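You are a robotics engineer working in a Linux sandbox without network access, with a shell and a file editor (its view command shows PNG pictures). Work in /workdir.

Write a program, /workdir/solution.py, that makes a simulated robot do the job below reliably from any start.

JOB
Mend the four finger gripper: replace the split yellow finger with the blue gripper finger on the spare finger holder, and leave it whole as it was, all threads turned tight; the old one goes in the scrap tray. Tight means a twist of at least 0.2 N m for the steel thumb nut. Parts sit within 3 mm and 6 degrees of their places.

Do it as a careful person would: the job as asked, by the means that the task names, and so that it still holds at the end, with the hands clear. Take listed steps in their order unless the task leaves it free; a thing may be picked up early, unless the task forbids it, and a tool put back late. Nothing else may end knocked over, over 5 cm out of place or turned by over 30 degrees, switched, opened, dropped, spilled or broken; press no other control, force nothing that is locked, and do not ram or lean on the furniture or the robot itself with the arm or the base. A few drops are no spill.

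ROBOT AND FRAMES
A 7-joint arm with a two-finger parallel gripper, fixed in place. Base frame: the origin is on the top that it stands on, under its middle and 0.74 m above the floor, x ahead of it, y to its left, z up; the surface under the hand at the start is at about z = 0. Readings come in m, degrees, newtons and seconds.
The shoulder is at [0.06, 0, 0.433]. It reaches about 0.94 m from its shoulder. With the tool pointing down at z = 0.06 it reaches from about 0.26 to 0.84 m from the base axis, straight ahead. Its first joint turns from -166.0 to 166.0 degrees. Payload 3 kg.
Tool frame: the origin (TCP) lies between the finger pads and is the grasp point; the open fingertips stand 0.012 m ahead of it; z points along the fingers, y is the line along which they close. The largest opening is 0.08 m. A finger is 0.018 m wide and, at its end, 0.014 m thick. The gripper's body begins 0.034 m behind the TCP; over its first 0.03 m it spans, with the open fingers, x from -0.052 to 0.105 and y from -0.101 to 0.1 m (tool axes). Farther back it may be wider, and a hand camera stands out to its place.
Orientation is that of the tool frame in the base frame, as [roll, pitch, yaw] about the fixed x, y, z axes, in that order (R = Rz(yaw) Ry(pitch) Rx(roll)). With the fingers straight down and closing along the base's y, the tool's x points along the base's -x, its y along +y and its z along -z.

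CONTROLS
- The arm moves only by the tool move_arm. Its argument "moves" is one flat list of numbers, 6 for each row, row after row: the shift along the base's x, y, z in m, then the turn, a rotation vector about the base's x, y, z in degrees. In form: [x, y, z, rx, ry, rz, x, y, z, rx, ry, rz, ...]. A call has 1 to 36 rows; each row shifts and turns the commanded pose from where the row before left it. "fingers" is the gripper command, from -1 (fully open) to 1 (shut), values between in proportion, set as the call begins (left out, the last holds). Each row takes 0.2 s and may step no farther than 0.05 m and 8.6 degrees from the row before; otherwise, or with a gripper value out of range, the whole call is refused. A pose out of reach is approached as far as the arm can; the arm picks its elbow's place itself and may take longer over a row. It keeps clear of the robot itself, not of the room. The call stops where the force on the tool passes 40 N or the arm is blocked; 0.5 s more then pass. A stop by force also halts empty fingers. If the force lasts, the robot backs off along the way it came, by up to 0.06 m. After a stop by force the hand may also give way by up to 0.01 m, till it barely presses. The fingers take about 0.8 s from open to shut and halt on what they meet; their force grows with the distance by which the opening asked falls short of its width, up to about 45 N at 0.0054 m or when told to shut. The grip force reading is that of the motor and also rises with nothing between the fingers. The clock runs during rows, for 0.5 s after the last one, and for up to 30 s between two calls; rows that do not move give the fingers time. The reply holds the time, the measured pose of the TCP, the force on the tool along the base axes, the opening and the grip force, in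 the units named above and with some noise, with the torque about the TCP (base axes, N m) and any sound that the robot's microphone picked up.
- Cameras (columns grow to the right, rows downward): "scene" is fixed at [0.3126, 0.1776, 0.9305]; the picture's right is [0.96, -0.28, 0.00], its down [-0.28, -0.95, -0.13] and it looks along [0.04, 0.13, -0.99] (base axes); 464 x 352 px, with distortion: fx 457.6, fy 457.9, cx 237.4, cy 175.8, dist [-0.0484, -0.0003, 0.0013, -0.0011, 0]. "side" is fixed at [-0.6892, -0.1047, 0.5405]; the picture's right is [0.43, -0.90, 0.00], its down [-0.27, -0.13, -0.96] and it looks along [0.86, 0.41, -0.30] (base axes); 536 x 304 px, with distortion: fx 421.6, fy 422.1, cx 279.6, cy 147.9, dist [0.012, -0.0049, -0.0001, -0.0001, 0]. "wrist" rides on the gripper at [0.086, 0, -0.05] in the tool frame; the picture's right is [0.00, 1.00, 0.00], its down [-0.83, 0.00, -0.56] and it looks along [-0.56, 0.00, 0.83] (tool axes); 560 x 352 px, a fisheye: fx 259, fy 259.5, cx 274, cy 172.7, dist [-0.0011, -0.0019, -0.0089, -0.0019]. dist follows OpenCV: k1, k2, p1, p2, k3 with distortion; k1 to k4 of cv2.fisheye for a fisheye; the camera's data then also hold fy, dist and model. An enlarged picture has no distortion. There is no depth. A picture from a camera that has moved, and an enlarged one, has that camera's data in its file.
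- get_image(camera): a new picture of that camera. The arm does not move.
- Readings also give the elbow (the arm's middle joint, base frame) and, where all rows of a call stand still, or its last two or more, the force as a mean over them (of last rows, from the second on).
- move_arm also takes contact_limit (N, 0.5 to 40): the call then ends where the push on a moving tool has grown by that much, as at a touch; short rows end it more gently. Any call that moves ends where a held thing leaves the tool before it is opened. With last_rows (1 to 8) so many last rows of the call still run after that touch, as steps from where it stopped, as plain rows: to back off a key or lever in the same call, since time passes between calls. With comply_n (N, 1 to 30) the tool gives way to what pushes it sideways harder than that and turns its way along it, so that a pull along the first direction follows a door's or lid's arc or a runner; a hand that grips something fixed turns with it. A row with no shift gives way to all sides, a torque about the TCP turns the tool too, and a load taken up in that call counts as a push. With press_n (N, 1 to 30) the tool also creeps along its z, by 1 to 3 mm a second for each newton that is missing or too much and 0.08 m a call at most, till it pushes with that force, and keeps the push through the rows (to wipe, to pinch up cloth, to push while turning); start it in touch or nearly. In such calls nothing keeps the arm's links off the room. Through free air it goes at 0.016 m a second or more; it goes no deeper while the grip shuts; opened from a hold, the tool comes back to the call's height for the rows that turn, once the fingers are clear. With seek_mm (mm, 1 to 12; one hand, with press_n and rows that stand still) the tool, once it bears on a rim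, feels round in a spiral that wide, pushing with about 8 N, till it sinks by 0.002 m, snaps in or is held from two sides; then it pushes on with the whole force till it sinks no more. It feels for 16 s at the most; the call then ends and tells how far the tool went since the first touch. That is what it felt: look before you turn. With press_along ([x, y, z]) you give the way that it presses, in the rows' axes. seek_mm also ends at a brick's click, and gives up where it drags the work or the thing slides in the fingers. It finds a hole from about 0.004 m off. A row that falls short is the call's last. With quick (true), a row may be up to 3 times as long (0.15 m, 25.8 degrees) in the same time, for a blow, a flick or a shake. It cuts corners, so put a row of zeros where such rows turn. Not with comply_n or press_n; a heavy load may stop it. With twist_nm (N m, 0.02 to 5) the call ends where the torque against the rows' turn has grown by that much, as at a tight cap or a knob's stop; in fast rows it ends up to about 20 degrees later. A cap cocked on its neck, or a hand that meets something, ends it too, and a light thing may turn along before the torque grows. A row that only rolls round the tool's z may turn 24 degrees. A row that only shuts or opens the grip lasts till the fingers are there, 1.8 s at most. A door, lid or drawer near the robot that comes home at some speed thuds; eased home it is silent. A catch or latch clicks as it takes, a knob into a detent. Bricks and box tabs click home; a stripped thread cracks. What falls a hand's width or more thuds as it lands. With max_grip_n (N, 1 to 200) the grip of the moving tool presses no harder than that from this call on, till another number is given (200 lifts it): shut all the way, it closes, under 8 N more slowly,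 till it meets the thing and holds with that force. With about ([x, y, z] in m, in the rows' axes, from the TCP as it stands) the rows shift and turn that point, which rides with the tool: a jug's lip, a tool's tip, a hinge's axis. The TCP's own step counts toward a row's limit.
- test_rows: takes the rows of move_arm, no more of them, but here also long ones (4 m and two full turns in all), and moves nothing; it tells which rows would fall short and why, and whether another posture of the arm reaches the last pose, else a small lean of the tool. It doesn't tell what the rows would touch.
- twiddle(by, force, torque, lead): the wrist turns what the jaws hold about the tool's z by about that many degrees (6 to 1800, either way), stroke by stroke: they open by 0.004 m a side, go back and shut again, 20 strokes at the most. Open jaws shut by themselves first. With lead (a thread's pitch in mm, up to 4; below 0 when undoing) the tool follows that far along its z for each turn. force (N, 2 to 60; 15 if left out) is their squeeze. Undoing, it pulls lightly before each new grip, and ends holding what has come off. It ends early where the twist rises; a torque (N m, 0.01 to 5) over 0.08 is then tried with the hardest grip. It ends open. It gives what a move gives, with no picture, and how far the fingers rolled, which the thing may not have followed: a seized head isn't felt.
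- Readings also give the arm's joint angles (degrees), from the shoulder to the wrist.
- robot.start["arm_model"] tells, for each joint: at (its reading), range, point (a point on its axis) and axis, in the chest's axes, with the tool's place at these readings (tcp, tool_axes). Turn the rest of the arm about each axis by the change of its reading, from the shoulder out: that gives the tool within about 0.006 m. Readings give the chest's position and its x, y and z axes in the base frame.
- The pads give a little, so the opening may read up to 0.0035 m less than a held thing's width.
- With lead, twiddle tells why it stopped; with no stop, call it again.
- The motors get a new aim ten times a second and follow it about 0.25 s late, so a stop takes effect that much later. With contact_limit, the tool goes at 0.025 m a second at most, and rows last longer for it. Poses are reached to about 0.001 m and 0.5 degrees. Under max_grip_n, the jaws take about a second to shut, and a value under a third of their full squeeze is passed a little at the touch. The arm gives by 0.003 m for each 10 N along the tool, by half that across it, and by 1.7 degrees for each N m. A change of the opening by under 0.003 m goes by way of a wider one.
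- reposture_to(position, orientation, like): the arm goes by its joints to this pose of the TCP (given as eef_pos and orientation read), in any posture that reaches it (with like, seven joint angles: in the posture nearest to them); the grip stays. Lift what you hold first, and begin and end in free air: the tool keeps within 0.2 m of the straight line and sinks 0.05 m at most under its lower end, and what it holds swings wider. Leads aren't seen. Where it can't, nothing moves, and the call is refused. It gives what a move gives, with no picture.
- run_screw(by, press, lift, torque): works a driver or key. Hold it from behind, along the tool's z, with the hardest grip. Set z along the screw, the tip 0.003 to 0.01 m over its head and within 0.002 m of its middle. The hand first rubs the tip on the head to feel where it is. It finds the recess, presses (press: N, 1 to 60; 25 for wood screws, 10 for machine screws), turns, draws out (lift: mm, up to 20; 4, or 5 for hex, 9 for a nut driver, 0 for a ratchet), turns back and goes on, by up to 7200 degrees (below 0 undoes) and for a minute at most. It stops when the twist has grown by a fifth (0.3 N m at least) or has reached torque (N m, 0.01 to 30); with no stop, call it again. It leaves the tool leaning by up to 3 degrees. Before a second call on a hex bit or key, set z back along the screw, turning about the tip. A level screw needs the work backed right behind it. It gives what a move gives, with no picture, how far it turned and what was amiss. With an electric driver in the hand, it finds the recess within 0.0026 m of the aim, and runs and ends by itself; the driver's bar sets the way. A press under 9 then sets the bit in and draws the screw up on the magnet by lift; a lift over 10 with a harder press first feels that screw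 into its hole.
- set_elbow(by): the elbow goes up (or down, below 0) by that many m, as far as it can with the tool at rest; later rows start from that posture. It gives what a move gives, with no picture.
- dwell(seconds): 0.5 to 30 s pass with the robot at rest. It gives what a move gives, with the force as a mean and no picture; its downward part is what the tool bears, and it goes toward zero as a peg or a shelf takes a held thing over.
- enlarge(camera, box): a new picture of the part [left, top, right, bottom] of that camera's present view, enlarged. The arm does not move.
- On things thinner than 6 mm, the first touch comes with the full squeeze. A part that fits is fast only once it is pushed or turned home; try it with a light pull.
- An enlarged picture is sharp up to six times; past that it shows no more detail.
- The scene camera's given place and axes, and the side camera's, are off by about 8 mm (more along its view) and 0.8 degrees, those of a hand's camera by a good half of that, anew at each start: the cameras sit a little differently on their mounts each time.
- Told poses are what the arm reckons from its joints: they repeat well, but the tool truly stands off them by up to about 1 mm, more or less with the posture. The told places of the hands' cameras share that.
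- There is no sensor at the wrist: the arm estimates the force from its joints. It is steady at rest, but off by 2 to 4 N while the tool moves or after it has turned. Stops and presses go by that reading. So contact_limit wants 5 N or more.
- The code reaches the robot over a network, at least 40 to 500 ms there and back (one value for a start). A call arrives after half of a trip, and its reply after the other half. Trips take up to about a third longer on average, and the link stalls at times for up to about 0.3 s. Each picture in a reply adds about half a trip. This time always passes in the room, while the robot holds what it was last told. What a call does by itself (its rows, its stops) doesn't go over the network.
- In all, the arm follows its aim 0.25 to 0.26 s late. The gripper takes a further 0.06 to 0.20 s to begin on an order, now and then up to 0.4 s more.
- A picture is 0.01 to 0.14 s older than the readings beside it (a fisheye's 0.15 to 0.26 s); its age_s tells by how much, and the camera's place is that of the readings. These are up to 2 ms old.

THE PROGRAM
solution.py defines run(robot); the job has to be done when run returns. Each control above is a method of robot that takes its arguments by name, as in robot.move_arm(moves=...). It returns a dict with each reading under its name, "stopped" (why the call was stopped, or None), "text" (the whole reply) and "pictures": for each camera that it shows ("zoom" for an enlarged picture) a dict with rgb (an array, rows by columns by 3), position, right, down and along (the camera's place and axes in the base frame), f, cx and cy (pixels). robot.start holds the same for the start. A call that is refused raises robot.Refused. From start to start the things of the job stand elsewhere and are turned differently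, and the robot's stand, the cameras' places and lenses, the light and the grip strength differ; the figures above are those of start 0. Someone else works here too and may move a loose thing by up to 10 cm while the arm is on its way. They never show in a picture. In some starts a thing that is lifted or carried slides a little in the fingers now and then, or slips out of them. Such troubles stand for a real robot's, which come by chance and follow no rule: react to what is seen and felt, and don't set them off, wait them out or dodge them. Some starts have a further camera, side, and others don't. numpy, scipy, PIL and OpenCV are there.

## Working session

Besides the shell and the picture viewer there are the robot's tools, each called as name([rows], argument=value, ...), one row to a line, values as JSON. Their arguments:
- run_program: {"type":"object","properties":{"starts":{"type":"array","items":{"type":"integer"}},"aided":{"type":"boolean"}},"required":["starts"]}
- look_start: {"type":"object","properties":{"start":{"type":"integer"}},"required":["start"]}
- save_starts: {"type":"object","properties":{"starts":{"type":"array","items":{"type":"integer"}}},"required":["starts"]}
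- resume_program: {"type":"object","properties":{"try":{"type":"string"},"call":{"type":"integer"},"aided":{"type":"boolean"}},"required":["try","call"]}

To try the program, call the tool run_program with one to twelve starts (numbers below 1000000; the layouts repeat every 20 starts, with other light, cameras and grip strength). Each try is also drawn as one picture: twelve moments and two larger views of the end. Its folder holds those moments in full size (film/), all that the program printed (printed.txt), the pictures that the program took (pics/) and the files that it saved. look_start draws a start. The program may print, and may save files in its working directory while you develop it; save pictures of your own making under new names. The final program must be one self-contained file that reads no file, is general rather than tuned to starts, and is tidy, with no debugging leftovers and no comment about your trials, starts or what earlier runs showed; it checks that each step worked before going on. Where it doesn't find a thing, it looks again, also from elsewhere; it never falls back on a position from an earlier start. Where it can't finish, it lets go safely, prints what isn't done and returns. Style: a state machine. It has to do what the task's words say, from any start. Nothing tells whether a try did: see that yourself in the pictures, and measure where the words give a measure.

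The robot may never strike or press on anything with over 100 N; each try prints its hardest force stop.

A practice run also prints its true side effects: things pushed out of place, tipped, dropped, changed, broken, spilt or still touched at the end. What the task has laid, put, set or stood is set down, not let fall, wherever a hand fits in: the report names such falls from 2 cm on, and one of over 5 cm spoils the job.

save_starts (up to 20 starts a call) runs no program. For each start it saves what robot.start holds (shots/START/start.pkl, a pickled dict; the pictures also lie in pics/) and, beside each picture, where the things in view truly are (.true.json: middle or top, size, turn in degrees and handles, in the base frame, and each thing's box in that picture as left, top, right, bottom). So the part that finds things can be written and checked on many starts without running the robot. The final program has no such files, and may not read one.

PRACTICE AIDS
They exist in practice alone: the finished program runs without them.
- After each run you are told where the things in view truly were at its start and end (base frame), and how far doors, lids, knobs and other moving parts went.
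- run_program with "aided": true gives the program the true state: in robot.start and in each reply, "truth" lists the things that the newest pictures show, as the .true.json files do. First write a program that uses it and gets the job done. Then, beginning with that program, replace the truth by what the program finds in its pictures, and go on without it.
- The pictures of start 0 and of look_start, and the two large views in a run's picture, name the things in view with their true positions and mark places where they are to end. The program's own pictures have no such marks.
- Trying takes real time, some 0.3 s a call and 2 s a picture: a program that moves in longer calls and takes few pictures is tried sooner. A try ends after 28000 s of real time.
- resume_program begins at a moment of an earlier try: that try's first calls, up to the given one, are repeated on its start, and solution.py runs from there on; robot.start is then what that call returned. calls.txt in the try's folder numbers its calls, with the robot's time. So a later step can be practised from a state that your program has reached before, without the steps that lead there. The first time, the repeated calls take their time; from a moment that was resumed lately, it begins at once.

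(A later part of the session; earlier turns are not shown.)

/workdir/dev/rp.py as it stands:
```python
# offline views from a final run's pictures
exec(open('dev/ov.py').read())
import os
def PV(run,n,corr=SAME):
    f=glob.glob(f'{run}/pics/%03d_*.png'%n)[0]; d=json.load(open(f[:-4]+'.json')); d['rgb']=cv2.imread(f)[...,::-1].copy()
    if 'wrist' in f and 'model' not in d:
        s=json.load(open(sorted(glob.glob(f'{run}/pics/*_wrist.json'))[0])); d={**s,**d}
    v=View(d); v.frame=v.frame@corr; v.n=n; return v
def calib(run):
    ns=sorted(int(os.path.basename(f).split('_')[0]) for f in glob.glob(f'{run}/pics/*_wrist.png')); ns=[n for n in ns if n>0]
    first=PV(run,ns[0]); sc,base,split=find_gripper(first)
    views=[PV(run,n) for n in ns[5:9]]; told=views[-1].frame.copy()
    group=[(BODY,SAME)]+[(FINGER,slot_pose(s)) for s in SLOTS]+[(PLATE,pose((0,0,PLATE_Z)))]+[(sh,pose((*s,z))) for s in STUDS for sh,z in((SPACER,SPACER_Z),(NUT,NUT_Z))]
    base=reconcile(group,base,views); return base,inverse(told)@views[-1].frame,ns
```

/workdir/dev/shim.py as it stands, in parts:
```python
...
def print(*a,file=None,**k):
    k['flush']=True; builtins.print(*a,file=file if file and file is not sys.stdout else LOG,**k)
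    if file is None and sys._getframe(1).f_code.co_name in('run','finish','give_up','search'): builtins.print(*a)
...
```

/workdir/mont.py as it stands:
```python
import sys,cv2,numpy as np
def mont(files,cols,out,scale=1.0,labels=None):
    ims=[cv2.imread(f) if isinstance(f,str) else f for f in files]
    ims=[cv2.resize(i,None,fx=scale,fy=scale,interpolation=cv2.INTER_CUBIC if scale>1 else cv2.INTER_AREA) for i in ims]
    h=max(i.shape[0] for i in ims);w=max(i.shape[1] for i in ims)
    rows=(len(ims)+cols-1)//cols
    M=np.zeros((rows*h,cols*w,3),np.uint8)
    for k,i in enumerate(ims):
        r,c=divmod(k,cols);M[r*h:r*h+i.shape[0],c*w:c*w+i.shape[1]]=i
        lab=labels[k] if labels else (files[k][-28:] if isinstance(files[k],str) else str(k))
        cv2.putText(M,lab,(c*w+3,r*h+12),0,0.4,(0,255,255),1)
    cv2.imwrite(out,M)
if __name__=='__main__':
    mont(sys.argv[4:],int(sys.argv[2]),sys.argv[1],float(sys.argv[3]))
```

View /workdir/runs/056_start553/film.png

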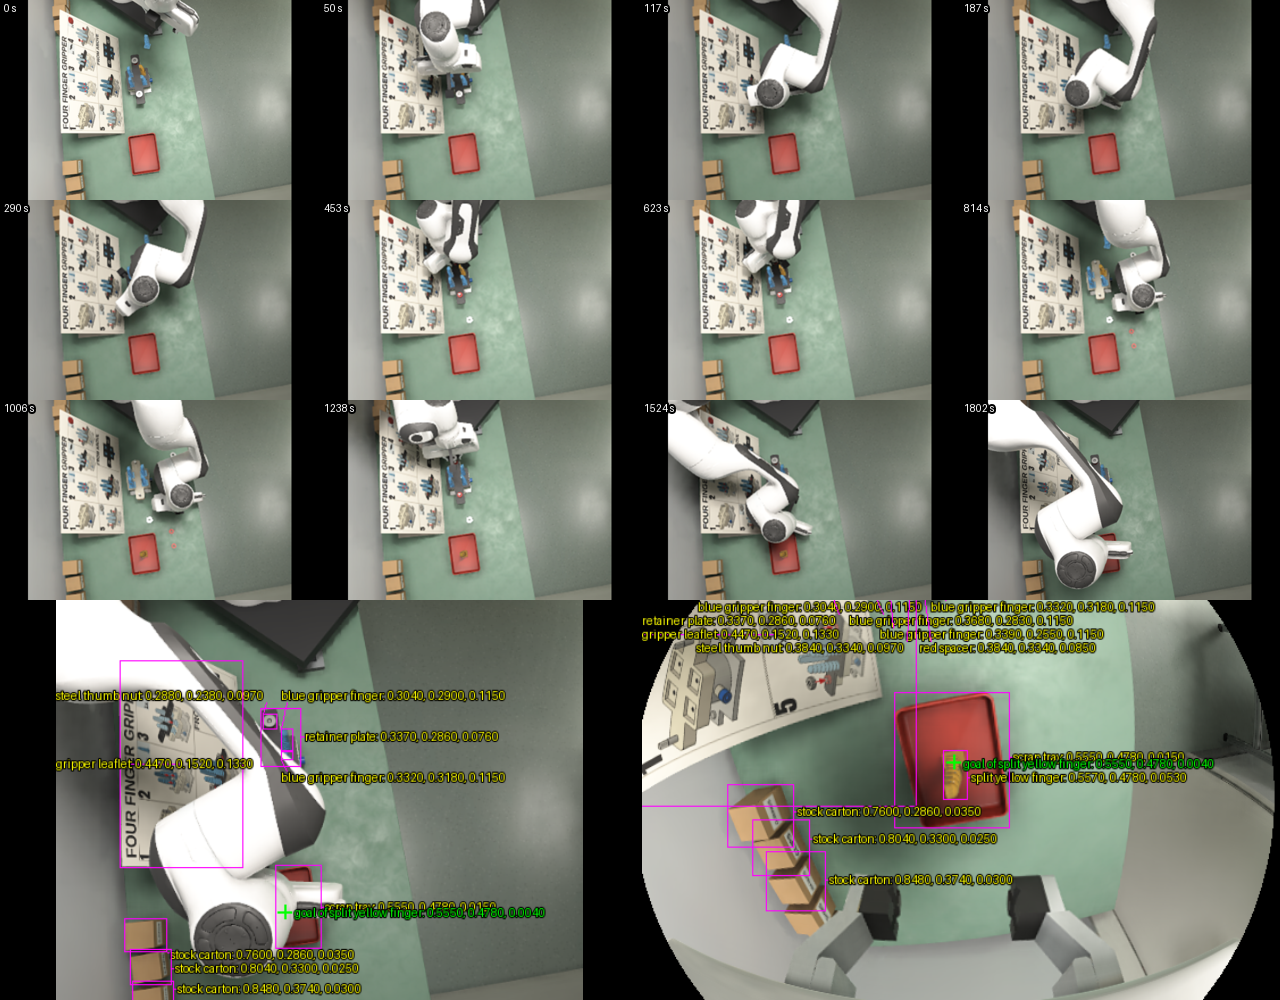

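```bash
cd /workdir && cat src/40_vision.py src/45_finding.py; cat dev/ov.py
```

```text
# ---------------------------------------------------------------- pictures

class View:
    """A picture with its camera's pose, and with `screens`: things that ride in front of the camera."""

    def __init__(self, picture, frame=None, screens=()):
        self.rgb = np.asarray(picture["rgb"])
        self.size = np.array(self.rgb.shape[1::-1])
        if frame is None:
            frame = pose(picture["position"])
            frame[:3, :3] = Rotation.from_matrix(np.array([picture[axis] for axis in ("right", "down", "along")]).T).as_matrix()
        self.frame, self.screens = frame, list(screens)
        self.focal = np.array([picture["f"], picture.get("fy", picture["f"])])
        self.centre = np.array([picture["cx"], picture["cy"]])
        self.fisheye = picture.get("model") == "fisheye"
        self.lens = np.array(picture.get("dist", np.zeros(5)), float)
        self.blurs = {}

    def relative_to(self, origin):
        view, back = copy.copy(self), inverse(origin)
        view.frame, view.screens = back @ self.frame, [(shape, back @ place) for shape, place in self.screens]
        return view

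    @property
    def eye(self):
        return self.frame[:3, 3]

    def spread(self, angle):
        """Distance from the picture's centre, in focal lengths, at this angle off the camera's axis."""
        if self.fisheye:
            return angle * np.polyval([*self.lens[::-1], 1], angle ** 2)
        return np.tan(angle) * np.polyval([*self.lens[1::-1], 1], np.tan(angle) ** 2)

    def project(self, points):
        x, y, z = np.moveaxis((points - self.eye) @ self.frame[:3, :3], -1, 0)
        radius = np.hypot(x, y) + 1e-12
        length = self.spread(np.minimum(np.arctan2(radius, z), 1.4 if self.fisheye else 1.1))
        return np.stack([x, y], -1) * (length / radius)[..., None] * self.focal + self.centre

    def ray(self, pixel):
        offset = (pixel - self.centre) / self.focal
        angles = np.linspace(0, 1.1, 500)
        angle = np.interp(np.linalg.norm(offset), self.spread(angles), angles)
        return self.frame[:3, :3] @ np.r_[np.sin(angle) * unit(offset), np.cos(angle)]

    def spot(self, pixel, z):
        """The point at height z that the pixel shows."""
        ray = self.ray(pixel)
        return self.eye + ray * (z - self.eye[2]) / min(ray[2], -0.05)

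    def scale(self, point):
        """Pixels to a metre at this point."""
        return np.linalg.norm(np.diff(self.project(point + np.outer([0, 0.001], self.frame[:3, 0])), axis=0)) / 0.001

    def paint(self, things, grow=0):
        """Mask of the pixels that the things cover."""
        mask = np.zeros(self.size[::-1], np.uint8)
        for shape, place in things:
            pixels = np.rint(8 * self.project(apply(place, shape.vertices))).astype(np.int32)
            for corners in np.split(pixels, np.cumsum([len(corners) for corners in shape.corners])[:-1]):
                cv2.fillConvexPoly(mask, cv2.convexHull(corners), 1, cv2.LINE_8, 3)
        return grown(mask, grow)

    @cached_property
    def shades(self):
        """For each pixel: the logarithms of red over green and of blue over green."""
        red, green, blue = cv2.split(np.log(cv2.GaussianBlur(self.rgb.astype(np.float32), (0, 0), 0.8) + 6))
        return np.dstack([red - green, blue - green])

    def shows(self, pixels, border=3):
        inside = ((pixels > border) & (pixels < self.size - 1 - border)).all(-1)
        if self.fisheye:
            inside &= np.linalg.norm(pixels - self.centre, axis=-1) < self.focal[0]
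        return inside

    def hidden(self, points, screens, slack):
        hidden = np.zeros(len(points), bool)
        for shape, place in screens:
            back = inverse(place)
            hidden |= shape.hides(apply(back, points), apply(back, self.eye), slack)
        return hidden

    def blurred(self, sigma):
        key = round(2 * np.log2(max(sigma, 0.7)))
        if key not in self.blurs:
            self.blurs[key] = cv2.GaussianBlur(np.sqrt(self.rgb.astype(np.float32) + 10), (0, 0), 2 ** (key / 2))
        return self.blurs[key]


def grown(mask, pixels):
    return cv2.dilate(mask.astype(np.uint8), np.ones((2 * int(pixels) + 1,) * 2, np.uint8)) > 0


def sample(image, pixels):
    grid = pixels.reshape(len(pixels), -1, 2).astype(np.float32)
    values = cv2.remap(image, grid, None, cv2.INTER_LINEAR, borderMode=cv2.BORDER_REPLICATE)
    return values.reshape(pixels.shape[:-1] + image.shape[2:])


def visible_edges(view, things, screens):
    """Points on the edges and outlines of the things that the view shows, with their directions."""
    points, tangents = [], []
    for shape, place in things:
        flanks, normals = apply(place, shape.flanks[:, :3]), shape.flanks[:, 3:] @ place[:3, :3].T
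        rays = unit(flanks - view.eye)
        grazing = np.abs((rays * normals).sum(1)) < 0.06 * np.linalg.norm(np.cross(rays, place[:3, 2]), axis=1)
        points += [apply(place, shape.edges), flanks[grazing]]
        tangents += [shape.tangents @ place[:3, :3].T, unit(np.cross(rays, normals)[grazing])]
    points, tangents = np.vstack(points), np.vstack(tangents)
    keep = view.shows(view.project(points)) & (np.abs((unit(points - view.eye) * tangents).sum(1)) < 0.95)
    points, tangents = points[keep], tangents[keep]
    keep = ~view.hidden(points, things, -0.0005) & ~view.hidden(points, screens, -0.0003) & ~view.hidden(points, view.screens, 0.001)
    return points[keep], tangents[keep]


OFFSETS = np.linspace(-1, 1, 41)


def edge_profiles(view, things, screens, origin, reach):
    """For each edge point, the contrast found across it within `reach`, and how the point answers to
    a shift and turn of the things (6 columns) and of the camera (6 columns)."""
    points, tangents = visible_edges(view, things, screens)
    if len(points) < 2:
        return np.zeros((0, len(OFFSETS))), np.zeros((0, 12)), np.zeros(0)
    across = unit(np.cross(tangents, points - view.eye))
    pixels = view.project(points)
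    lengthwise = unit(view.project(points + 1e-4 * tangents) - pixels)
    normal = lengthwise[:, ::-1] * (1, -1)
    scale = ((view.project(points + 1e-4 * across) - pixels) * normal).sum(1) / 1e-4
    blur = max(0.7, np.median(np.abs(scale)) * reach / 20)
    line = pixels[:, None] + (scale * reach)[:, None, None] * OFFSETS[:, None] * normal[:, None]
    image, step, side = view.blurred(blur), blur * normal[:, None], 2 * blur * lengthwise[:, None]
    change = sum(sample(image, line + k * side + step) - sample(image, line + k * side - step) for k in (-1, 0, 1)) / 3
    drift = (sample(image, line + side / 2) - sample(image, line - side / 2))
    contrast = np.maximum(np.linalg.norm(change, axis=2) - np.linalg.norm(drift, axis=2), 0) * view.shows(line)
    axes = view.frame[:3, :3]
    answer = np.hstack([across, np.cross(points - origin, across), -across @ axes, -np.cross(points - view.eye, across) @ axes])
    answer[:, [3, 4, 5, 9, 10, 11]] *= np.pi / 180
    return contrast, answer, 1 / np.abs(scale)


def best_shift(contrast, answer, reach):
    """The change, in units of its likely size, that lays the most edge points on edges."""
    strength = np.pad(contrast / (contrast + 1.0), ((0, 0), (1, 1)))
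    rows, random = np.arange(len(strength)), np.random.default_rng(0)
    tries = np.vstack([np.zeros(answer.shape[1]), random.uniform(-1, 1, (2500, answer.shape[1]))])
    for spread in (0.2, 0.1, 0.05, 0.02):
        columns = np.clip(np.rint((tries @ answer.T / reach + 1) * (len(OFFSETS) - 1) / 2) + 1, 0, len(OFFSETS) + 1)
        score = strength[rows, columns.astype(int)].mean(1) * (1 - 0.03 * (tries ** 2).sum(1))
        best = tries[np.argsort(-score)[:20]]
        tries = np.vstack([best, np.repeat(best, 30, 0) + spread * random.normal(size=(600, answer.shape[1]))])
    return best[0]


def nearest_edges(contrast, reach):
    """How far from each point the likeliest edge lies, and how clear it is."""
    peaks = (contrast[:, 1:-1] > contrast[:, :-2]) & (contrast[:, 1:-1] >= contrast[:, 2:])
    clear = peaks * contrast[:, 1:-1] / (contrast[:, 1:-1] + 0.4)
    column = np.argmax(clear * np.exp(-2 * OFFSETS[1:-1] ** 2), 1)
    rows = np.arange(len(contrast))
    before, at, after = (contrast[rows, column + k] for k in (0, 1, 2))
    between_samples = np.clip((after - before) / (2 * (2 * at - before - after) + 1e-9), -0.5, 0.5)
    return reach * (OFFSETS[column + 1] + between_samples * (OFFSETS[1] - OFFSETS[0])), clear[rows, column]


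def fit(parts, place, views, doubt, screens=(), camera_doubt=(0, 0)):
    """Pose at which the edges of the parts (shapes with poses relative to `place`) match the views.

    `doubt` tells how far `place` may be off along and about the base axes (m, degrees); with
    `camera_doubt` the camera's mount is corrected too. Also gives the share of the edges that was found.
    """
    doubt = np.r_[doubt, np.repeat(camera_doubt, 3)]
    free, total = doubt > 0, np.zeros(np.count_nonzero(doubt))
    reach, searched = None, 0
    for remaining in range(7, -1, -1):
        things = [(shape, place @ offset) for shape, offset in parts]

        def measure(distance):
            found = [edge_profiles(view, things, screens, place[:3, 3], distance) for view in views]
            contrast, answer, pixel = (np.concatenate(column) for column in zip(*found))
            return contrast, answer[:, free] * doubt[free], pixel

        if reach is None:
            _, answer, pixel = measure(0.002)
            if len(answer) < 12:
                return place, 0.0
            finest = max(0.0007, 2.5 * np.median(pixel))
            reach = first = max(finest, 1.2 * np.percentile(np.linalg.norm(answer, axis=1), 90))
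        contrast, answer, pixel = measure(reach)
        if len(answer) < 12:
            return place, 0.0
        distance, clear = nearest_edges(contrast, reach)
        noise = np.hypot(0.00015, 0.6 * pixel)
        if remaining == 0:
            return place, float(np.mean((clear > 0.45) & (np.abs(distance) < 2 * noise)))
        if searched < 2 and reach > 1.5 * finest:
            change = best_shift(contrast, answer * reach / first, reach) * reach / first
            searched += 1
        else:
            change = np.zeros(len(total))
            for _ in range(6):
                weight = clear ** 2 / (noise ** 2 + (distance - answer @ change) ** 2) / 4
                normal = (answer.T * weight) @ answer + np.eye(len(total))
                change = np.linalg.solve(normal, (answer.T * weight) @ distance - total)
        total += change
        step = np.zeros(12)
        step[free] = change * doubt[free]
        place = pose(place[:3, 3] + step[:3], step[3:6]) @ pose(-place[:3, 3]) @ place
        for view in views:
            view.frame = view.frame @ pose(step[6:9], step[9:])
        reach = max(finest, reach / 2.5)


def reconcile(parts, place, views):
    """Pose of the parts, which stand on the table, on which all views agree once their camera's mount is corrected."""
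    rows, sides, turns = [np.diag([0.05, 0.05, 3, 0.1, 0.1, 0.05])], [np.zeros(6)], []
    for view in views:
        fits = [fit(parts, pose(depth * view.frame[:3, 2]) @ place, [view], (0.012, 0.012, 0.01, 0, 0, 4)) for depth in (-0.01, 0.01)]
        seen, support = max(fits, key=lambda found: found[1])
        shift, turn = difference(place, seen)
        rows.append(support ** 3 * np.hstack([np.eye(3), -view.frame[:3, :3]]))
        sides.append(support ** 3 * shift)
        turns.append(turn[2])
    shift = np.linalg.lstsq(np.vstack(rows), np.concatenate(sides), rcond=None)[0]
    place = at_height(pose(shift[:3]) @ spun(place, np.median(turns)), 0)
    for view in views:
        view.frame = view.frame @ pose(shift[3:])
    for doubt, camera_doubt in (((0.002, 0.002, 0.001, 0, 0, 1), (0.003, 0.8)), ((0.001, 0.001, 0.001, 0, 0, 0.5), (0.001, 0.3))):
        place = fit(parts, place, views, doubt, camera_doubt=camera_doubt)[0]
    return place


# ---------------------------------------------------------------- finding things by colour

def greenish_shade(view):
    """A first guess at the table's shade in this view."""
    shades = view.shades.reshape(-1, 2)
    return np.median(shades[np.argsort(shades[:, 0] + 0.3 * shades[:, 1])[:len(shades) // 4]], 0)


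def colours(view, table):
    """Masks of the colours in the view, told by how they differ from the table's shade."""
    red, blue = np.moveaxis(view.shades - table, -1, 0)
    green = np.minimum(np.hypot(red, blue), np.hypot(red + 0.04, blue + 0.05)) < 0.08       # in shadow it is a deeper green
    light = view.rgb[..., 1] > 0.35 * np.percentile(np.r_[view.rgb[green, 1], 0], 85)
    masks = {"blue": (blue - red > 0.2) & (blue > 0.12), "red": (red > 0.6) & (red + 2 * blue > 0),
             "yellow": (red > 0.25) & (red - blue > 0.62) & (red + 2 * blue <= 0)}
    return {**masks, "table": green & light, "plain": ~np.any([green, *masks.values()], 0)}


def highlights(view, width):
    """Mask of the patches, narrower than `width` pixels, that are lighter than what is around them."""
    grey = cv2.GaussianBlur(view.rgb.mean(2).astype(np.float32), (0, 0), 0.8)
    return grey > 1.3 * cv2.morphologyEx(grey, cv2.MORPH_OPEN, np.ones((int(width) | 1,) * 2, np.uint8)) + 8


def blobs(mask, least):
    """Middles and areas of the mask's patches, the largest first."""
    _, _, stats, middles = cv2.connectedComponentsWithStats(mask.astype(np.uint8))
    areas = stats[1:, cv2.CC_STAT_AREA]
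    return [(middles[1 + i], areas[i]) for i in np.argsort(-areas) if areas[i] >= least]


def slot_pose(slot):
    return yawed(90 * np.sign(slot[1]), (*slot, POCKET_Z))


def find_gripper(view):
    """Score (up to 1), rough pose and split finger's slot for the best match of the whole gripper in the view."""
    masks = {name: cv2.GaussianBlur(mask.astype(np.float32), (0, 0), 1.0) for name, mask in colours(view, greenish_shade(view)).items()}
    stem = np.array([(x, y, z) for x, y in circle(0.005, count=3) for z in np.linspace(0.025, 0.09, 5)])
    tabs = level(np.array(list(product((-0.095, -0.085, -0.05, 0.05, 0.085, 0.095), (-0.011, 0.011)))), 0.08)
    around = level(np.array([*product((-0.095, 0.095), (-0.045, 0.045)), (-0.125, 0), (0.125, 0)]), 0.08)
    random, best = np.random.default_rng(0), (0.0, None, None)
    for (pixel, _), split in product(blobs(masks["yellow"] > 0.5, 8)[:12], [slot for slot in SLOTS if slot[1] > 0]):
        samples = [(apply(slot_pose(slot), stem), "yellow" if slot == split else "blue") for slot in SLOTS]
        samples += [(tabs, "plain"), (around, "table")]
        tries = np.c_[random.normal(view.spot(pixel, 0.125)[:2], 0.012, (1500, 2)), random.uniform(-np.pi, np.pi, 1500)]
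        for spread in (0.004, 0.002, 0.001, 0):
            cos, sin, shares = np.cos(tries[:, 2:]), np.sin(tries[:, 2:]), []
            for points, colour in samples:
                x, y, z = (points - (*split, 0)).T
                placed = np.stack([tries[:, :1] + cos * x - sin * y, tries[:, 1:2] + sin * x + cos * y, z + 0 * cos], -1)
                pixels = view.project(placed)
                shares.append((sample(masks[colour], pixels) * view.shows(pixels)).mean(1))
            score = np.mean(np.sqrt(shares), 0) ** 2
            x, y, yaw = tries[np.argmax(score)]
            tries = np.repeat(tries[np.argsort(-score)[:20]], 25, 0) + random.normal(size=(500, 3)) * spread * (1, 1, 25)
        if score.max() > best[0]:
            best = (score.max(), yawed(np.degrees(yaw), (x, y, 0)) @ pose((-split[0], -split[1], 0)), split)
    return best


def coloured(shape, place):
    """What shows the thing's own colour. Of a steel nut that is only the top: its flanks mirror the table."""
    if shape is NUT:
        place = raised(np.diag([1, 1, 0, 1]) @ place, apply(place, shape.vertices)[:, 2].max() - 0.001)
    return [(shape, place)]


class Match:
    """Tells how well a shape's outline fits the patch of its colour in a view; `skip` masks what can't be judged."""

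    def __init__(self, view, shape, colour, skip):
        self.view, self.shape, self.colour, self.judged = view, shape, colour, ~skip

    def __call__(self, place):
        inside = self.view.paint([(self.shape, place)])
        rim = grown(inside, max(2, 0.004 * self.view.scale(place[:3, 3]))) & ~inside & self.judged
        if self.shape is NUT:
            inside = self.view.paint(coloured(self.shape, place))
        seen = inside & self.judged
        if seen.sum() < max(6, 0.15 * inside.sum()):
            return 0.24
        return self.colour[seen].mean() - self.colour[rim].sum() / (rim.sum() + 1)


def colour_score(matches, place):
    return np.mean([match(place) for match in matches])


def climb(score, place, stride):
    """Shifts the place for as long as its score grows."""
    best = score(place)
    for size, step in product((1.0, 1.0, 0.5, 0.5, 0.25), level(circle(stride, count=4), 0)):
        if (value := score(shifted := pose(size * step) @ place)) > best:
            best, place = value, shifted
    return place


def tumble(score, shape, middle):
    """The poses of the shape, turned in any way about a point near `middle` and not sunk into the table, that score best."""
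    random, centre = np.random.default_rng(0), pose(-shape.middle(SAME))
    tries = [pose(middle, turn) for turn in Rotation.from_quat(random.normal(size=(360, 4))).as_rotvec(degrees=True)]
    best = []
    for spread, count in ((1.0, 12), (0.6, 8), (0.35, 6), (0.2, 4), (0.1, 4), (0.0, 2)):
        tries = [raised(place, max(0, -shape.bottom(place @ centre))) for place in tries]
        best = sorted(best + [(-score(place @ centre), place) for place in tries], key=HEAD)[:count]
        tries = [place @ pose(random.normal(0, spread * (0.002 + 0.04 * shape.size), 3), random.normal(0, 12 * spread, 3))
                 for _, place in best for _ in range(16)]
    return [place @ centre for _, place in best]


def crossing(pixels):
    """The point nearest to the rays through these pixels, each in its view."""
    across = [np.eye(3) - np.outer(view.ray(pixel), view.ray(pixel)) for view, pixel in pixels]
    return np.linalg.lstsq(sum(across), sum(plane @ view.eye for plane, (view, _) in zip(across, pixels)), rcond=None)[0]


class TableMap:
    """Where bare table has been seen around the gripper, in the gripper's frame."""

    CELL, HALF = 0.005, 120

    def __init__(self, base):
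        self.base = base
        steps = np.arange(-self.HALF, self.HALF + 1) * self.CELL
        self.points = apply(base, np.dstack([*np.meshgrid(steps, steps), np.zeros((len(steps),) * 2)]))
        self.votes = np.zeros(self.points.shape[:2])

    def add(self, view, table):
        pixels = view.project(self.points)
        self.votes += sample(table.astype(np.float32), pixels) * view.shows(pixels)

    def block(self, point):
        self.votes[np.linalg.norm(self.points[..., :2] - point[:2], axis=2) < 0.025] = -3

    def bare(self):
        bare = ndimage.binary_opening(ndimage.binary_closing(self.votes > 0.8), iterations=2)
        patches = ndimage.label(bare)[0]
        near = patches[self.HALF - 30:self.HALF + 30, self.HALF - 30:self.HALF + 30]
        return patches == np.bincount(near[near > 0], minlength=2).argmax()

    def top(self, view):
        """Mask of the table's top in the view, with the small things on it but without its very edge."""
        beyond = ndimage.distance_transform_edt(~np.pad(self.bare(), 20)) > 16
        inner = (ndimage.distance_transform_edt(~beyond) > 19)[20:-20, 20:-20].astype(np.uint8)
        outlines = cv2.findContours(inner, cv2.RETR_EXTERNAL, cv2.CHAIN_APPROX_NONE)[0]
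        outlines = [view.project(self.points[cells[:, 0, 1], cells[:, 0, 0]]).astype(np.int32) for cells in outlines]
        return cv2.fillPoly(np.zeros(view.size[::-1], np.uint8), outlines, 1) > 0

    def room(self, points):
        """Distance from each point to the nearest place not known as bare table."""
        distance = ndimage.distance_transform_edt(np.pad(self.bare()[1:-1, 1:-1], 1)) * self.CELL
        cells = np.clip(np.rint(apply(inverse(self.base), points)[..., :2] / self.CELL).astype(int) + self.HALF, 0, 2 * self.HALF)
        return distance[cells[..., 1], cells[..., 0]]

    def leaflet(self):
        """Pose of the leaflet's foot: the straight border of the table on that long side of the gripper where it is nearer."""
        bare, columns, borders = self.bare(), np.arange(self.HALF - 36, self.HALF + 37), []
        for side in (-1, 1):
            strip = bare[self.HALF::side, columns]
            depth = (len(strip) - np.argmax(strip[::-1], 0)) * self.CELL * strip.any(0)
            x = (columns - self.HALF) * self.CELL
            lines = np.array(list(product(np.arange(-0.3, 0.3, 0.01), np.arange(0.07, 0.6, 0.003))))
            slope, middle = lines[np.argmax(np.exp(-((lines[:, :1] * x + lines[:, 1:] - depth) / 0.006) ** 2).sum(1))]
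            borders.append((middle, yawed(np.degrees(np.arctan(side * slope)) + 90 * (side + 1), (0, side * middle, 0))))
        return self.base @ min(borders, key=HEAD)[1]
import pickle,glob,sys,time,json
from mont import mont
for f in sorted(glob.glob('src/*.py')): exec(open(f).read())
np.set_printoptions(precision=4,suppress=True,linewidth=200)
L=lambda f:pickle.load(open(f,'rb'))
def truth(s):
    th={}
    for f in sorted(glob.glob(f'shots/{s%20}/pics/*.true.json')):
        for t in json.load(open(f))['things']:
            th[(t['name'],tuple(t.get('centre',t.get('top'))))]=t
    return th
def true_base(s): return yawed(45,[np.array(k[1]) for k in truth(s) if k[0]=='retainer plate'][0]*[1,1,0])
def draw(v,things,screens=(),k=2,wire=(),crop=None):
    im=cv2.resize(np.ascontiguousarray(v.rgb[...,::-1]),None,fx=k,fy=k,interpolation=cv2.INTER_CUBIC)
    if things:
        P,T=visible_edges(v,things,screens)
        for p in v.project(P): cv2.circle(im,tuple(int(x) for x in np.round(((p+0.5)*k-0.5)*8)),8,(255,0,255),-1,cv2.LINE_AA,3)
    for sh,pl in wire:
        for c in sh.corners:
            h=cv2.convexHull(np.round((v.project(apply(pl,c))+0.5)*k).astype(np.int32)); cv2.polylines(im,[h],True,(0,255,255),1,cv2.LINE_AA)
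    if crop:
        c=((v.project(P).min(0)+v.project(P).max(0))/2*k).astype(int); x,y=np.clip(c-crop//2,0,np.maximum(np.array(im.shape[1::-1])-crop,0)); im=im[y:y+crop,x:x+crop]
    return im
def classes(m):
    im=np.zeros(m['table'].shape+(3,),np.uint8)
    for n,c in dict(table=(60,140,60),blue=(255,100,0),red=(0,0,255),yellow=(0,220,255),plain=(140,140,140)).items(): im[m[n]]=c
    return im
def LV(f):
    v=object.__new__(View); v.__dict__.update(L(f)); v.screens=jaws(v.tool,v.opening); return v
def SN(path):
    src=open('dev/shim.py').read(); g=globals(); g['PX']=None
    exec(src[src.index('def restore'):src.index('class Halt')],g)
    j=restore(open(sorted(glob.glob(path+'*.snap'))[-1],'rb').read()); p=j.pilot
    if not hasattr(p,'wall'): p.wall=j.eyes.base@pose((0,-0.375,0)); p.goal,p.balked=SAME,[]; j.arm.wary=False
    return j
```

```bash
cd /workdir && R=runs/056_start553; ls $R/pics/*.png | sed 's/.*\///' | tr '\n' ' '; python3 mont.py v/a.png 6 0.55 $(ls $R/pics/*.png | sed -n 4,27p)
```

```text
000_scene.png 000_side.png 000_wrist.png 004_wrist.png 008_wrist.png 012_wrist.png 016_wrist.png 020_wrist.png 024_wrist.png 028_wrist.png 031_wrist.png 035_wrist.png 039_zoom.png 045_zoom.png 051_zoom.png 055_zoom.png 061_wrist.png 062_zoom.png 1078_zoom.png 1081_wrist.png 1084_wrist.png 1087_zoom.png 1088_zoom.png 191_wrist.png 192_zoom.png 201_zoom.png 226_wrist.png 227_zoom.png 350_wrist.png 351_zoom.png 360_zoom.png 388_wrist.png 389_zoom.png 398_wrist.png 399_zoom.png 408_zoom.png 412_wrist.png 413_zoom.png 422_wrist.png 423_zoom.png 432_zoom.png 436_wrist.png 437_wrist.png 446_wrist.png 449_wrist.png 452_wrist.png 455_wrist.png 458_wrist.png 461_wrist.png 464_wrist.png 467_wrist.png 470_wrist.png 473_wrist.png 476_wrist.png 477_wrist.png 480_wrist.png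 490_zoom.png 494_wrist.png 495_zoom.png 503_wrist.png 504_zoom.png 505_zoom.png 514_zoom.png 534_wrist.png 535_zoom.png 538_zoom.png 547_wrist.png 548_zoom.png 557_zoom.png 575_wrist.png 576_zoom.png 579_zoom.png 588_zoom.png 601_zoom.png 621_wrist.png 622_zoom.png 625_wrist.png 634_wrist.png 639_wrist.png 643_wrist.png 647_wrist.png 650_wrist.png 653_wrist.png 656_wrist.png 659_wrist.png 662_wrist.png 665_wrist.png 668_wrist.png 671_wrist.png 674_wrist.png 677_wrist.png 680_wrist.png 684_wrist.png 687_wrist.png 690_wrist.png 693_wrist.png 696_wrist.png 699_wrist.png 702_wrist.png 708_wrist.png 712_wrist.png 713_zoom.png 716_zoom.png 724_zoom.png 741_zoom.png 745_wrist.png 746_zoom.png 749_zoom.png 758_zoom.png 776_zoom.png 802_wrist.png 803_zoom.png 806_zoom.png 815_zoom.png 940_zoom.png 945_wrist.png 946_zoom.png 949_zoom.png 958_zoom.png 
```

```bash
cd /workdir && R=runs/056_start553/pics; python3 mont.py v/a.png 4 0.8 $R/039_zoom.png $R/045_zoom.png $R/051_zoom.png $R/055_zoom.png $R/534_wrist.png $R/535_zoom.png $R/538_zoom.png $R/547_wrist.png $R/548_zoom.png $R/557_zoom.png $R/575_wrist.png $R/576_zoom.png $R/579_zoom.png $R/588_zoom.png $R/601_zoom.png $R/1081_wrist.png; python3 -c "
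import cv2;print(cv2.imread('v/a.png').shape)"
```

```text
(1792, 1792, 3)
```

View /workdir/v/a.png

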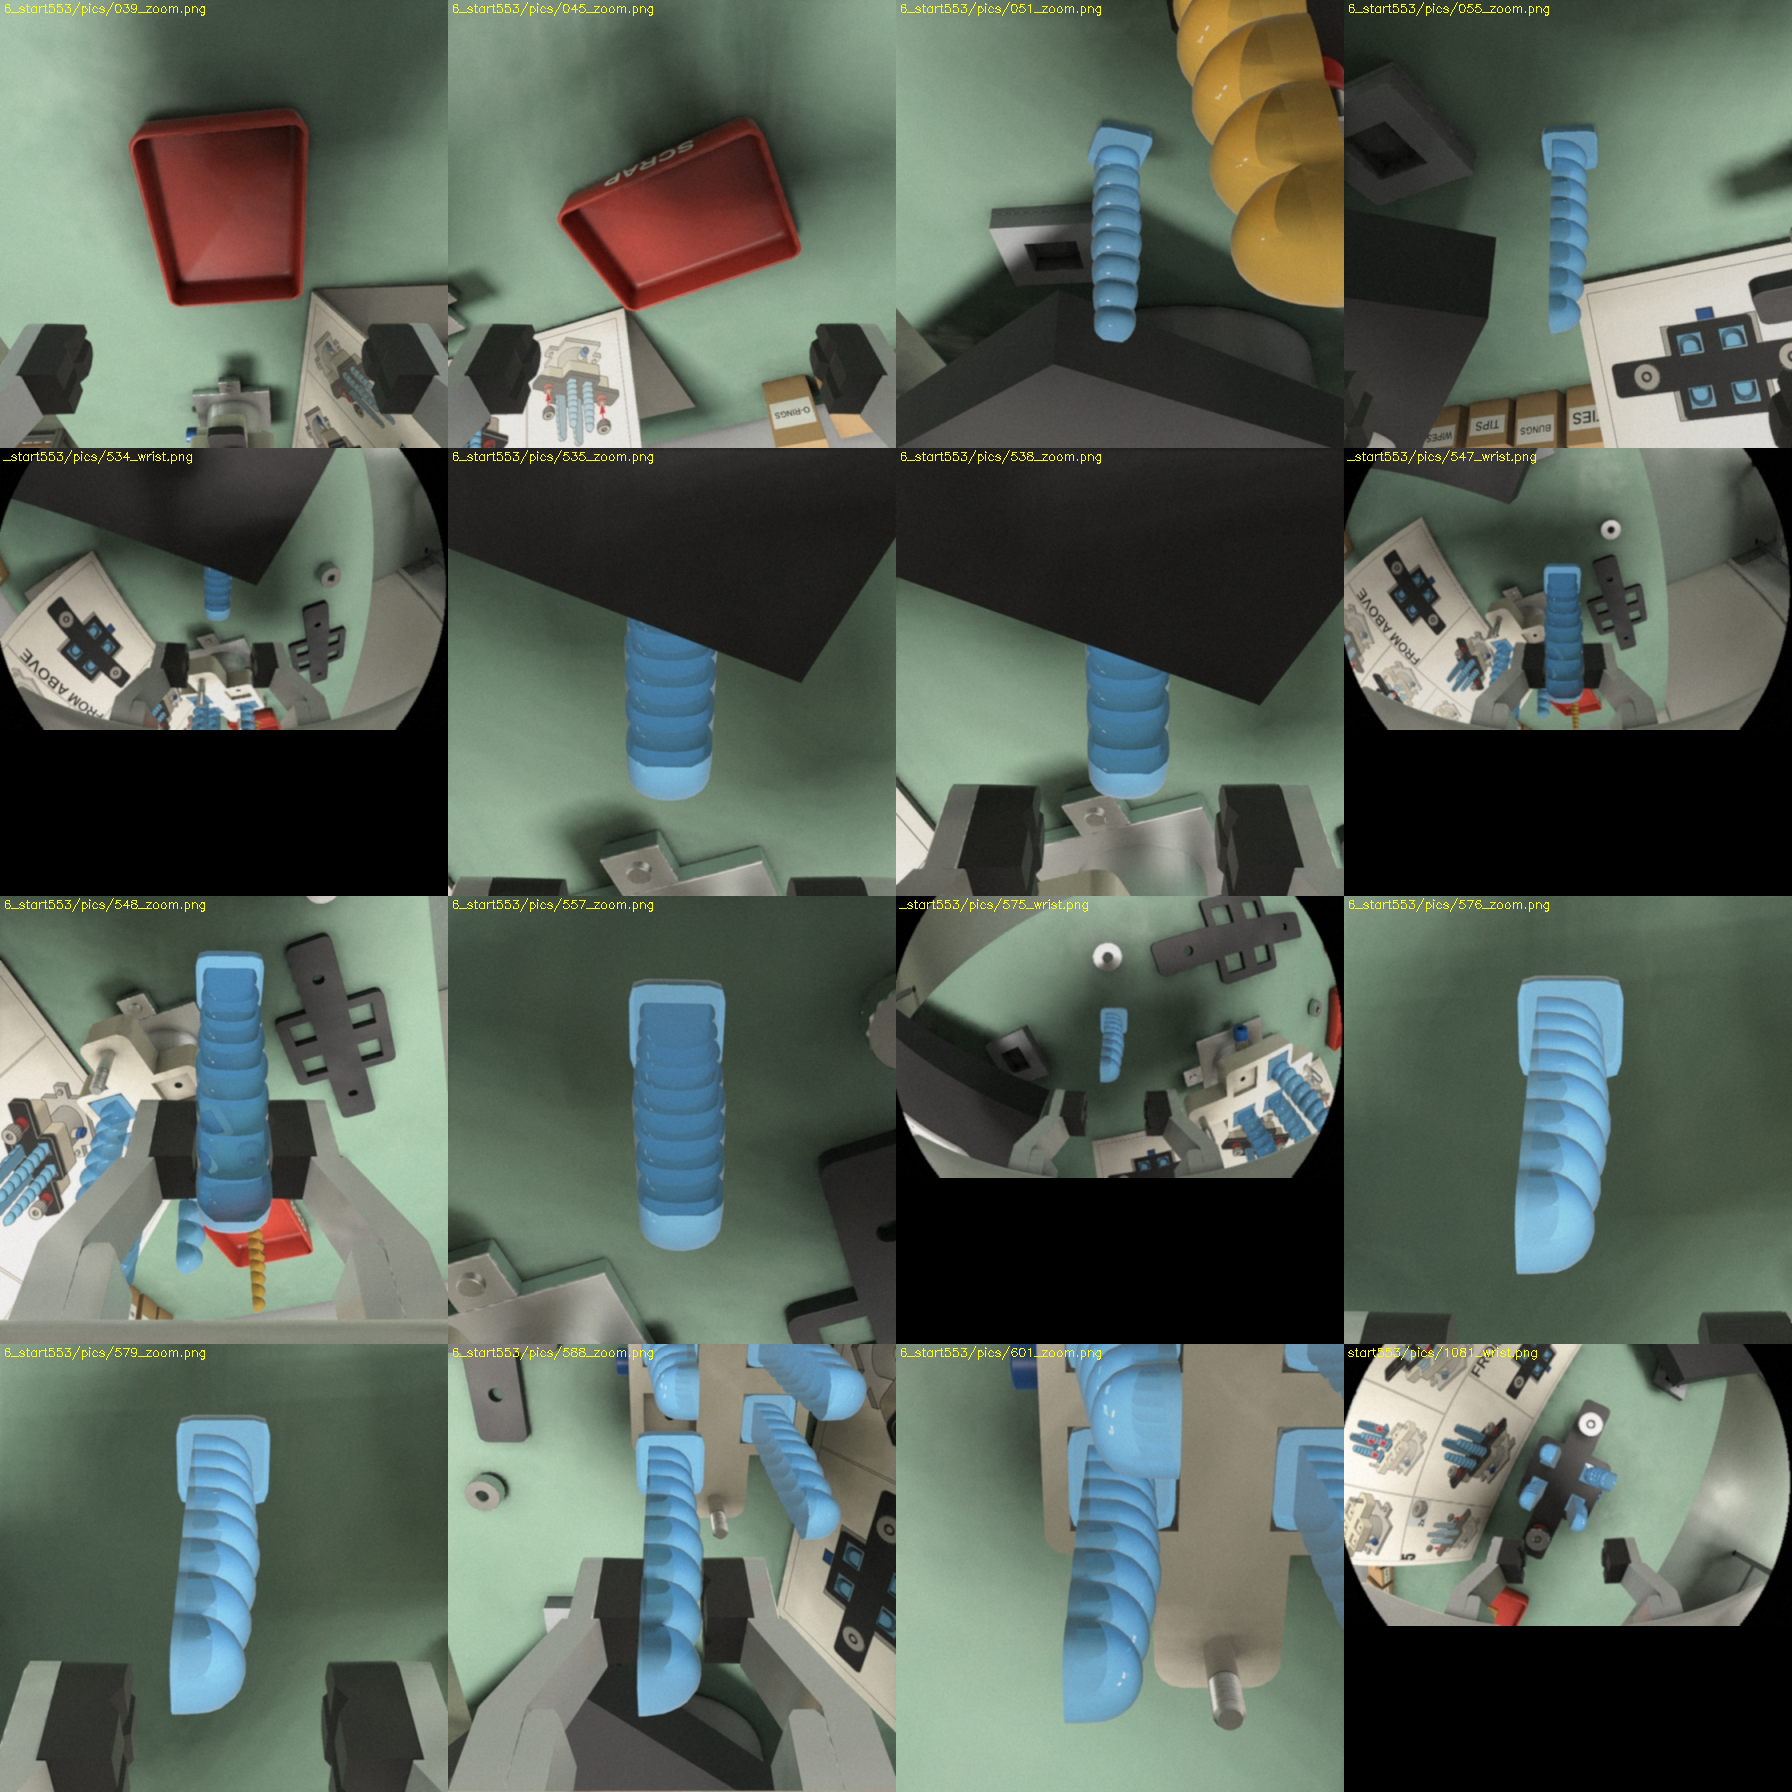

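```bash
cd /workdir && cat t113.py | head -50; cat runs/056_start553/pics/051_zoom.json; cat dev/shim.py
```

```text
exec(open('dev/rp.py').read())
run='runs/055_start543'; base,corr=L('c543.pkl')
ns=sorted(int(os.path.basename(f).split('_')[0]) for f in glob.glob(f'{run}/pics/*.png'))
fing=[(FINGER,base@slot_pose(s)) for s in SLOTS]; studs=[(STUD,base@pose((*s,0))) for s in STUDS]
for n in ns:
    if not(20<n<890 or n>1505): continue
    v=PV(run,n,corr); c=apply(base,(0,0,0.08))
    if np.linalg.norm(v.eye-c)>0.3 or v.eye[2]<0.17: continue
    plate=n<450 or n>1000
    g=[(PLATE,pose((0,0,PLATE_Z)))] if plate else [(BODY,SAME)]
    G,q=fit(g,base,[v],(0.002,0.002,0.0007,0,0,0.5),fing+studs)
    if q>0.6: print(n,'q %.2f'%q,((G-base)[:3,3]*1000).round(1),'eye',v.eye.round(3),'right heading %.0f'%heading(v.frame[:3,0]))
{"position": [0.336, 0.3357, 0.1904], "right": [0.6355, -0.7721, -0.0021], "down": [-0.4484, -0.3712, 0.8131], "along": [-0.6286, -0.5157, -0.5822], "f": 729.1, "cx": 279.8, "cy": 282.1, "age_s": 0.226}

# ======== development shim
import pickle, time, base64, traceback, sys
np.set_printoptions(precision=4,suppress=True,linewidth=200)
import builtins
LOG=open('log.txt','w')
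def print(*a,file=None,**k):
    k['flush']=True; builtins.print(*a,file=file if file and file is not sys.stdout else LOG,**k)
    if file is None and sys._getframe(1).f_code.co_name in('run','finish','give_up','search'): builtins.print(*a)
class Proxy:
    def __init__(s,r): s.__dict__.update(r=r,n=0,t=0,last=None,pic=0,truth={},log=open('moves.txt','w'))
    def __getattr__(s,k):
        a=getattr(s.r,k)
        if k in('start','Refused'): return a
        def f(**kw):
            r=a(**kw); s.__dict__['n']+=1
            for t in r.get('truth') or []: pass
            if r.get('truth'): s.__dict__['truth']=r['truth']
            if 't' in r and 'eef_pos' in r:
                s.__dict__['t']=r['t']; s.__dict__['last']=r
                snd=[x for x in r['text'].split('\n') if 'sound' in x or 'hear' in x or 'micro' in x]
                print(s.n,r['t'],k,len(kw.get('moves',[]))//6,{a:b for a,b in kw.items() if a not in('moves','like')},r['eef_pos'],r['orientation'],'F',r['wrist_force'],'T',r['ft_torque'],'op',r['opening'],r['grasp_force'],'j',r['joint angles'],(r['stopped'] or '')[:70],snd or '',file=s.log,flush=True)
                if snd: print('   sound',s.n,snd)
            return r
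        return f
def mm(x): return np.round(np.asarray(x)*1000,1)
def show(P): return '%s yaw %.1f tilt %.1f'%(mm(P[:3,3]),heading(P[:3,0]),tilt_of(P))
PX=None; SAVE=[]
_look=Arm.look
def look(self,*a,**k):
    v=_look(self,*a,**k); v.tool=self.tool; v.n=PX.n; v.opening=self.opening
    if KEEP: pickle.dump(dict(v.__dict__,screens=None),open('v%04d.pkl'%PX.n,'wb'))
    return v
Arm.look=look
_fit=fit
def fit(parts,place,views,doubt,screens=(),camera_doubt=(0,0)):
    P,q=_fit(parts,place,views,doubt,screens,camera_doubt); who=sys._getframe(1).f_code.co_name
    if who not in('recognise','best_of'):
        c=parts[0][1][:3,3] if who=='locate_in_hand' else np.zeros(3)
        quiet=who=='locate_in_hand' and sys._getframe(3).f_code.co_name=='slide' and q>0.7 and np.linalg.norm(apply(P,c)-c)<0.001
        print('   fit',who,[v.n for v in views],'q %.2f'%q,mm(apply(P,c)-apply(place,c)),np.round(difference(place,P)[1],1),file=PX.log if quiet else sys.stdout)
    return P,q
_rec=Eyes.recognise
def rec(self,part,point,views):
    q,P=_rec(self,part,point,views); print('   recognise',part.name,[v.n for v in views],mm(point),'%.2f'%q,P is not None and show(P)); return q,P
Eyes.recognise=rec
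_rep=Arm.reposture
def rep(self,goal,j):
    r=_rep(self,goal,j)
    if not r: print('   refused',self.joints.round(),j.round())
    return r
_sw=Pilot.swing_to
def sw(self,j):
    r=_sw(self,j); print('   swing',j.round(),r); return r
Pilot.swing_to=sw
Arm.reposture=rep
_feel=Arm.feel
def feel(self,z,stride,limit=6.0):
    r=_feel(self,z,stride,limit)
    if not r: print('   touch',PX.n,'at',mm(self.tool[:3,3]),'for',mm(z),sys._getframe(1).f_code.co_name)
    return r
Arm.feel=feel
_stroke=Job.stroke
def stroke(self,m,way,**k):
    r=_stroke(self,m,way,**k)
    if r or k.get('swing',9)<5: print('%s%.2f'%('S' if r else '-',k['twist_nm']),end=' ')
    return r
Job.stroke=stroke
def snapshot(job,name):
    def enc(o):
        if isinstance(o,Shape): return ('G',next(k for k,v in globals().items() if v is o))
        if isinstance(o,Kind): return ('G',next(k for k,v in globals().items() if v is o))
        if isinstance(o,(list,tuple)): return ('L' if isinstance(o,list) else 'T',[enc(x) for x in o])
        if isinstance(o,Proxy): return ('R',)
        if isinstance(o,View): return ('V',None)
        if isinstance(o,TableMap): return ('M',o.base,o.votes.astype(np.float16))
        if isinstance(o,(Job,Arm,Pilot,Eyes,Planner,Part,Kinematics,Raking)):
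            if id(o) in seen: return ('S',id(o))
            seen.add(id(o)); return ('O',type(o).__name__,id(o),{k:enc(v) for k,v in o.__dict__.items() if k!='views'})
        if isinstance(o,dict) and 'rgb' in o: return ('V',dict(o,rgb=np.zeros(o['rgb'].shape[:2]+(1,),bool)))
        return ('V',o)
    seen=set(); import zlib; open('s%04d_%s.snap'%(PX.n,name),'wb').write(zlib.compress(pickle.dumps(enc(job))))
def restore(data):
    import zlib; made={}
    def dec(e):
        k=e[0]
        if k=='G': return globals()[e[1]]
        if k in'LT': return (list if k=='L' else tuple)(dec(x) for x in e[1])
        if k=='R': return PX
        if k=='V': return e[1]
        if k=='M': m=TableMap(e[1]); m.votes=e[2].astype(float); return m
        if k=='S': return made[e[1]]
        o=object.__new__(globals()[e[1]]); made[e[2]]=o
        for a,b in e[3].items(): o.__dict__[a]=dec(b)
        return o
    j=dec(pickle.loads(zlib.decompress(data))); j.views=[]
    if not hasattr(j,'raking'): j.raking=None; j.spare=j.parts[1]
    return j
class Halt(BaseException): pass
def traced(name):
    f=getattr(Job,name)
    def g(self):
        snapshot(self,name)
        p=self.part
        if name not in('choose',): print('[%d t%.0f cpu%.0f] %s %s'%(PX.n,PX.t,time.process_time(),name,(p.name if p and name not in('search','inspect','finish') else '')), ('-> '+show(self.target)) if name in('set_down','insert') else '')
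        if HALT(self,name): raise Halt()
        try: return f(self)
        except (Trouble,PX.Refused): raise
        except Exception: traceback.print_exc(file=sys.stdout); raise Halt()
    g.__name__=name; setattr(Job,name,g)
for n in 'survey choose search reach loosen lift rake carry set_down insert tighten release recover inspect finish give_up'.split(): traced(n)
def run(robot):
    global PX
    PX=Proxy(robot)
    try:
        if SNAP:
            job=restore(base64.b64decode(SNAP)); job.setbacks=0; PX.__dict__['n']=SNAP_N; PATCH(job); job.run(getattr(job,SNAP_STATE))
        else:
            job=Job(PX); job.run(job.survey)
    except Halt: print('halted')
    except Exception: traceback.print_exc(file=sys.stdout)
KEEP=True; SNAP=None
HALT=lambda job,name: False
PATCH=lambda job: None
```

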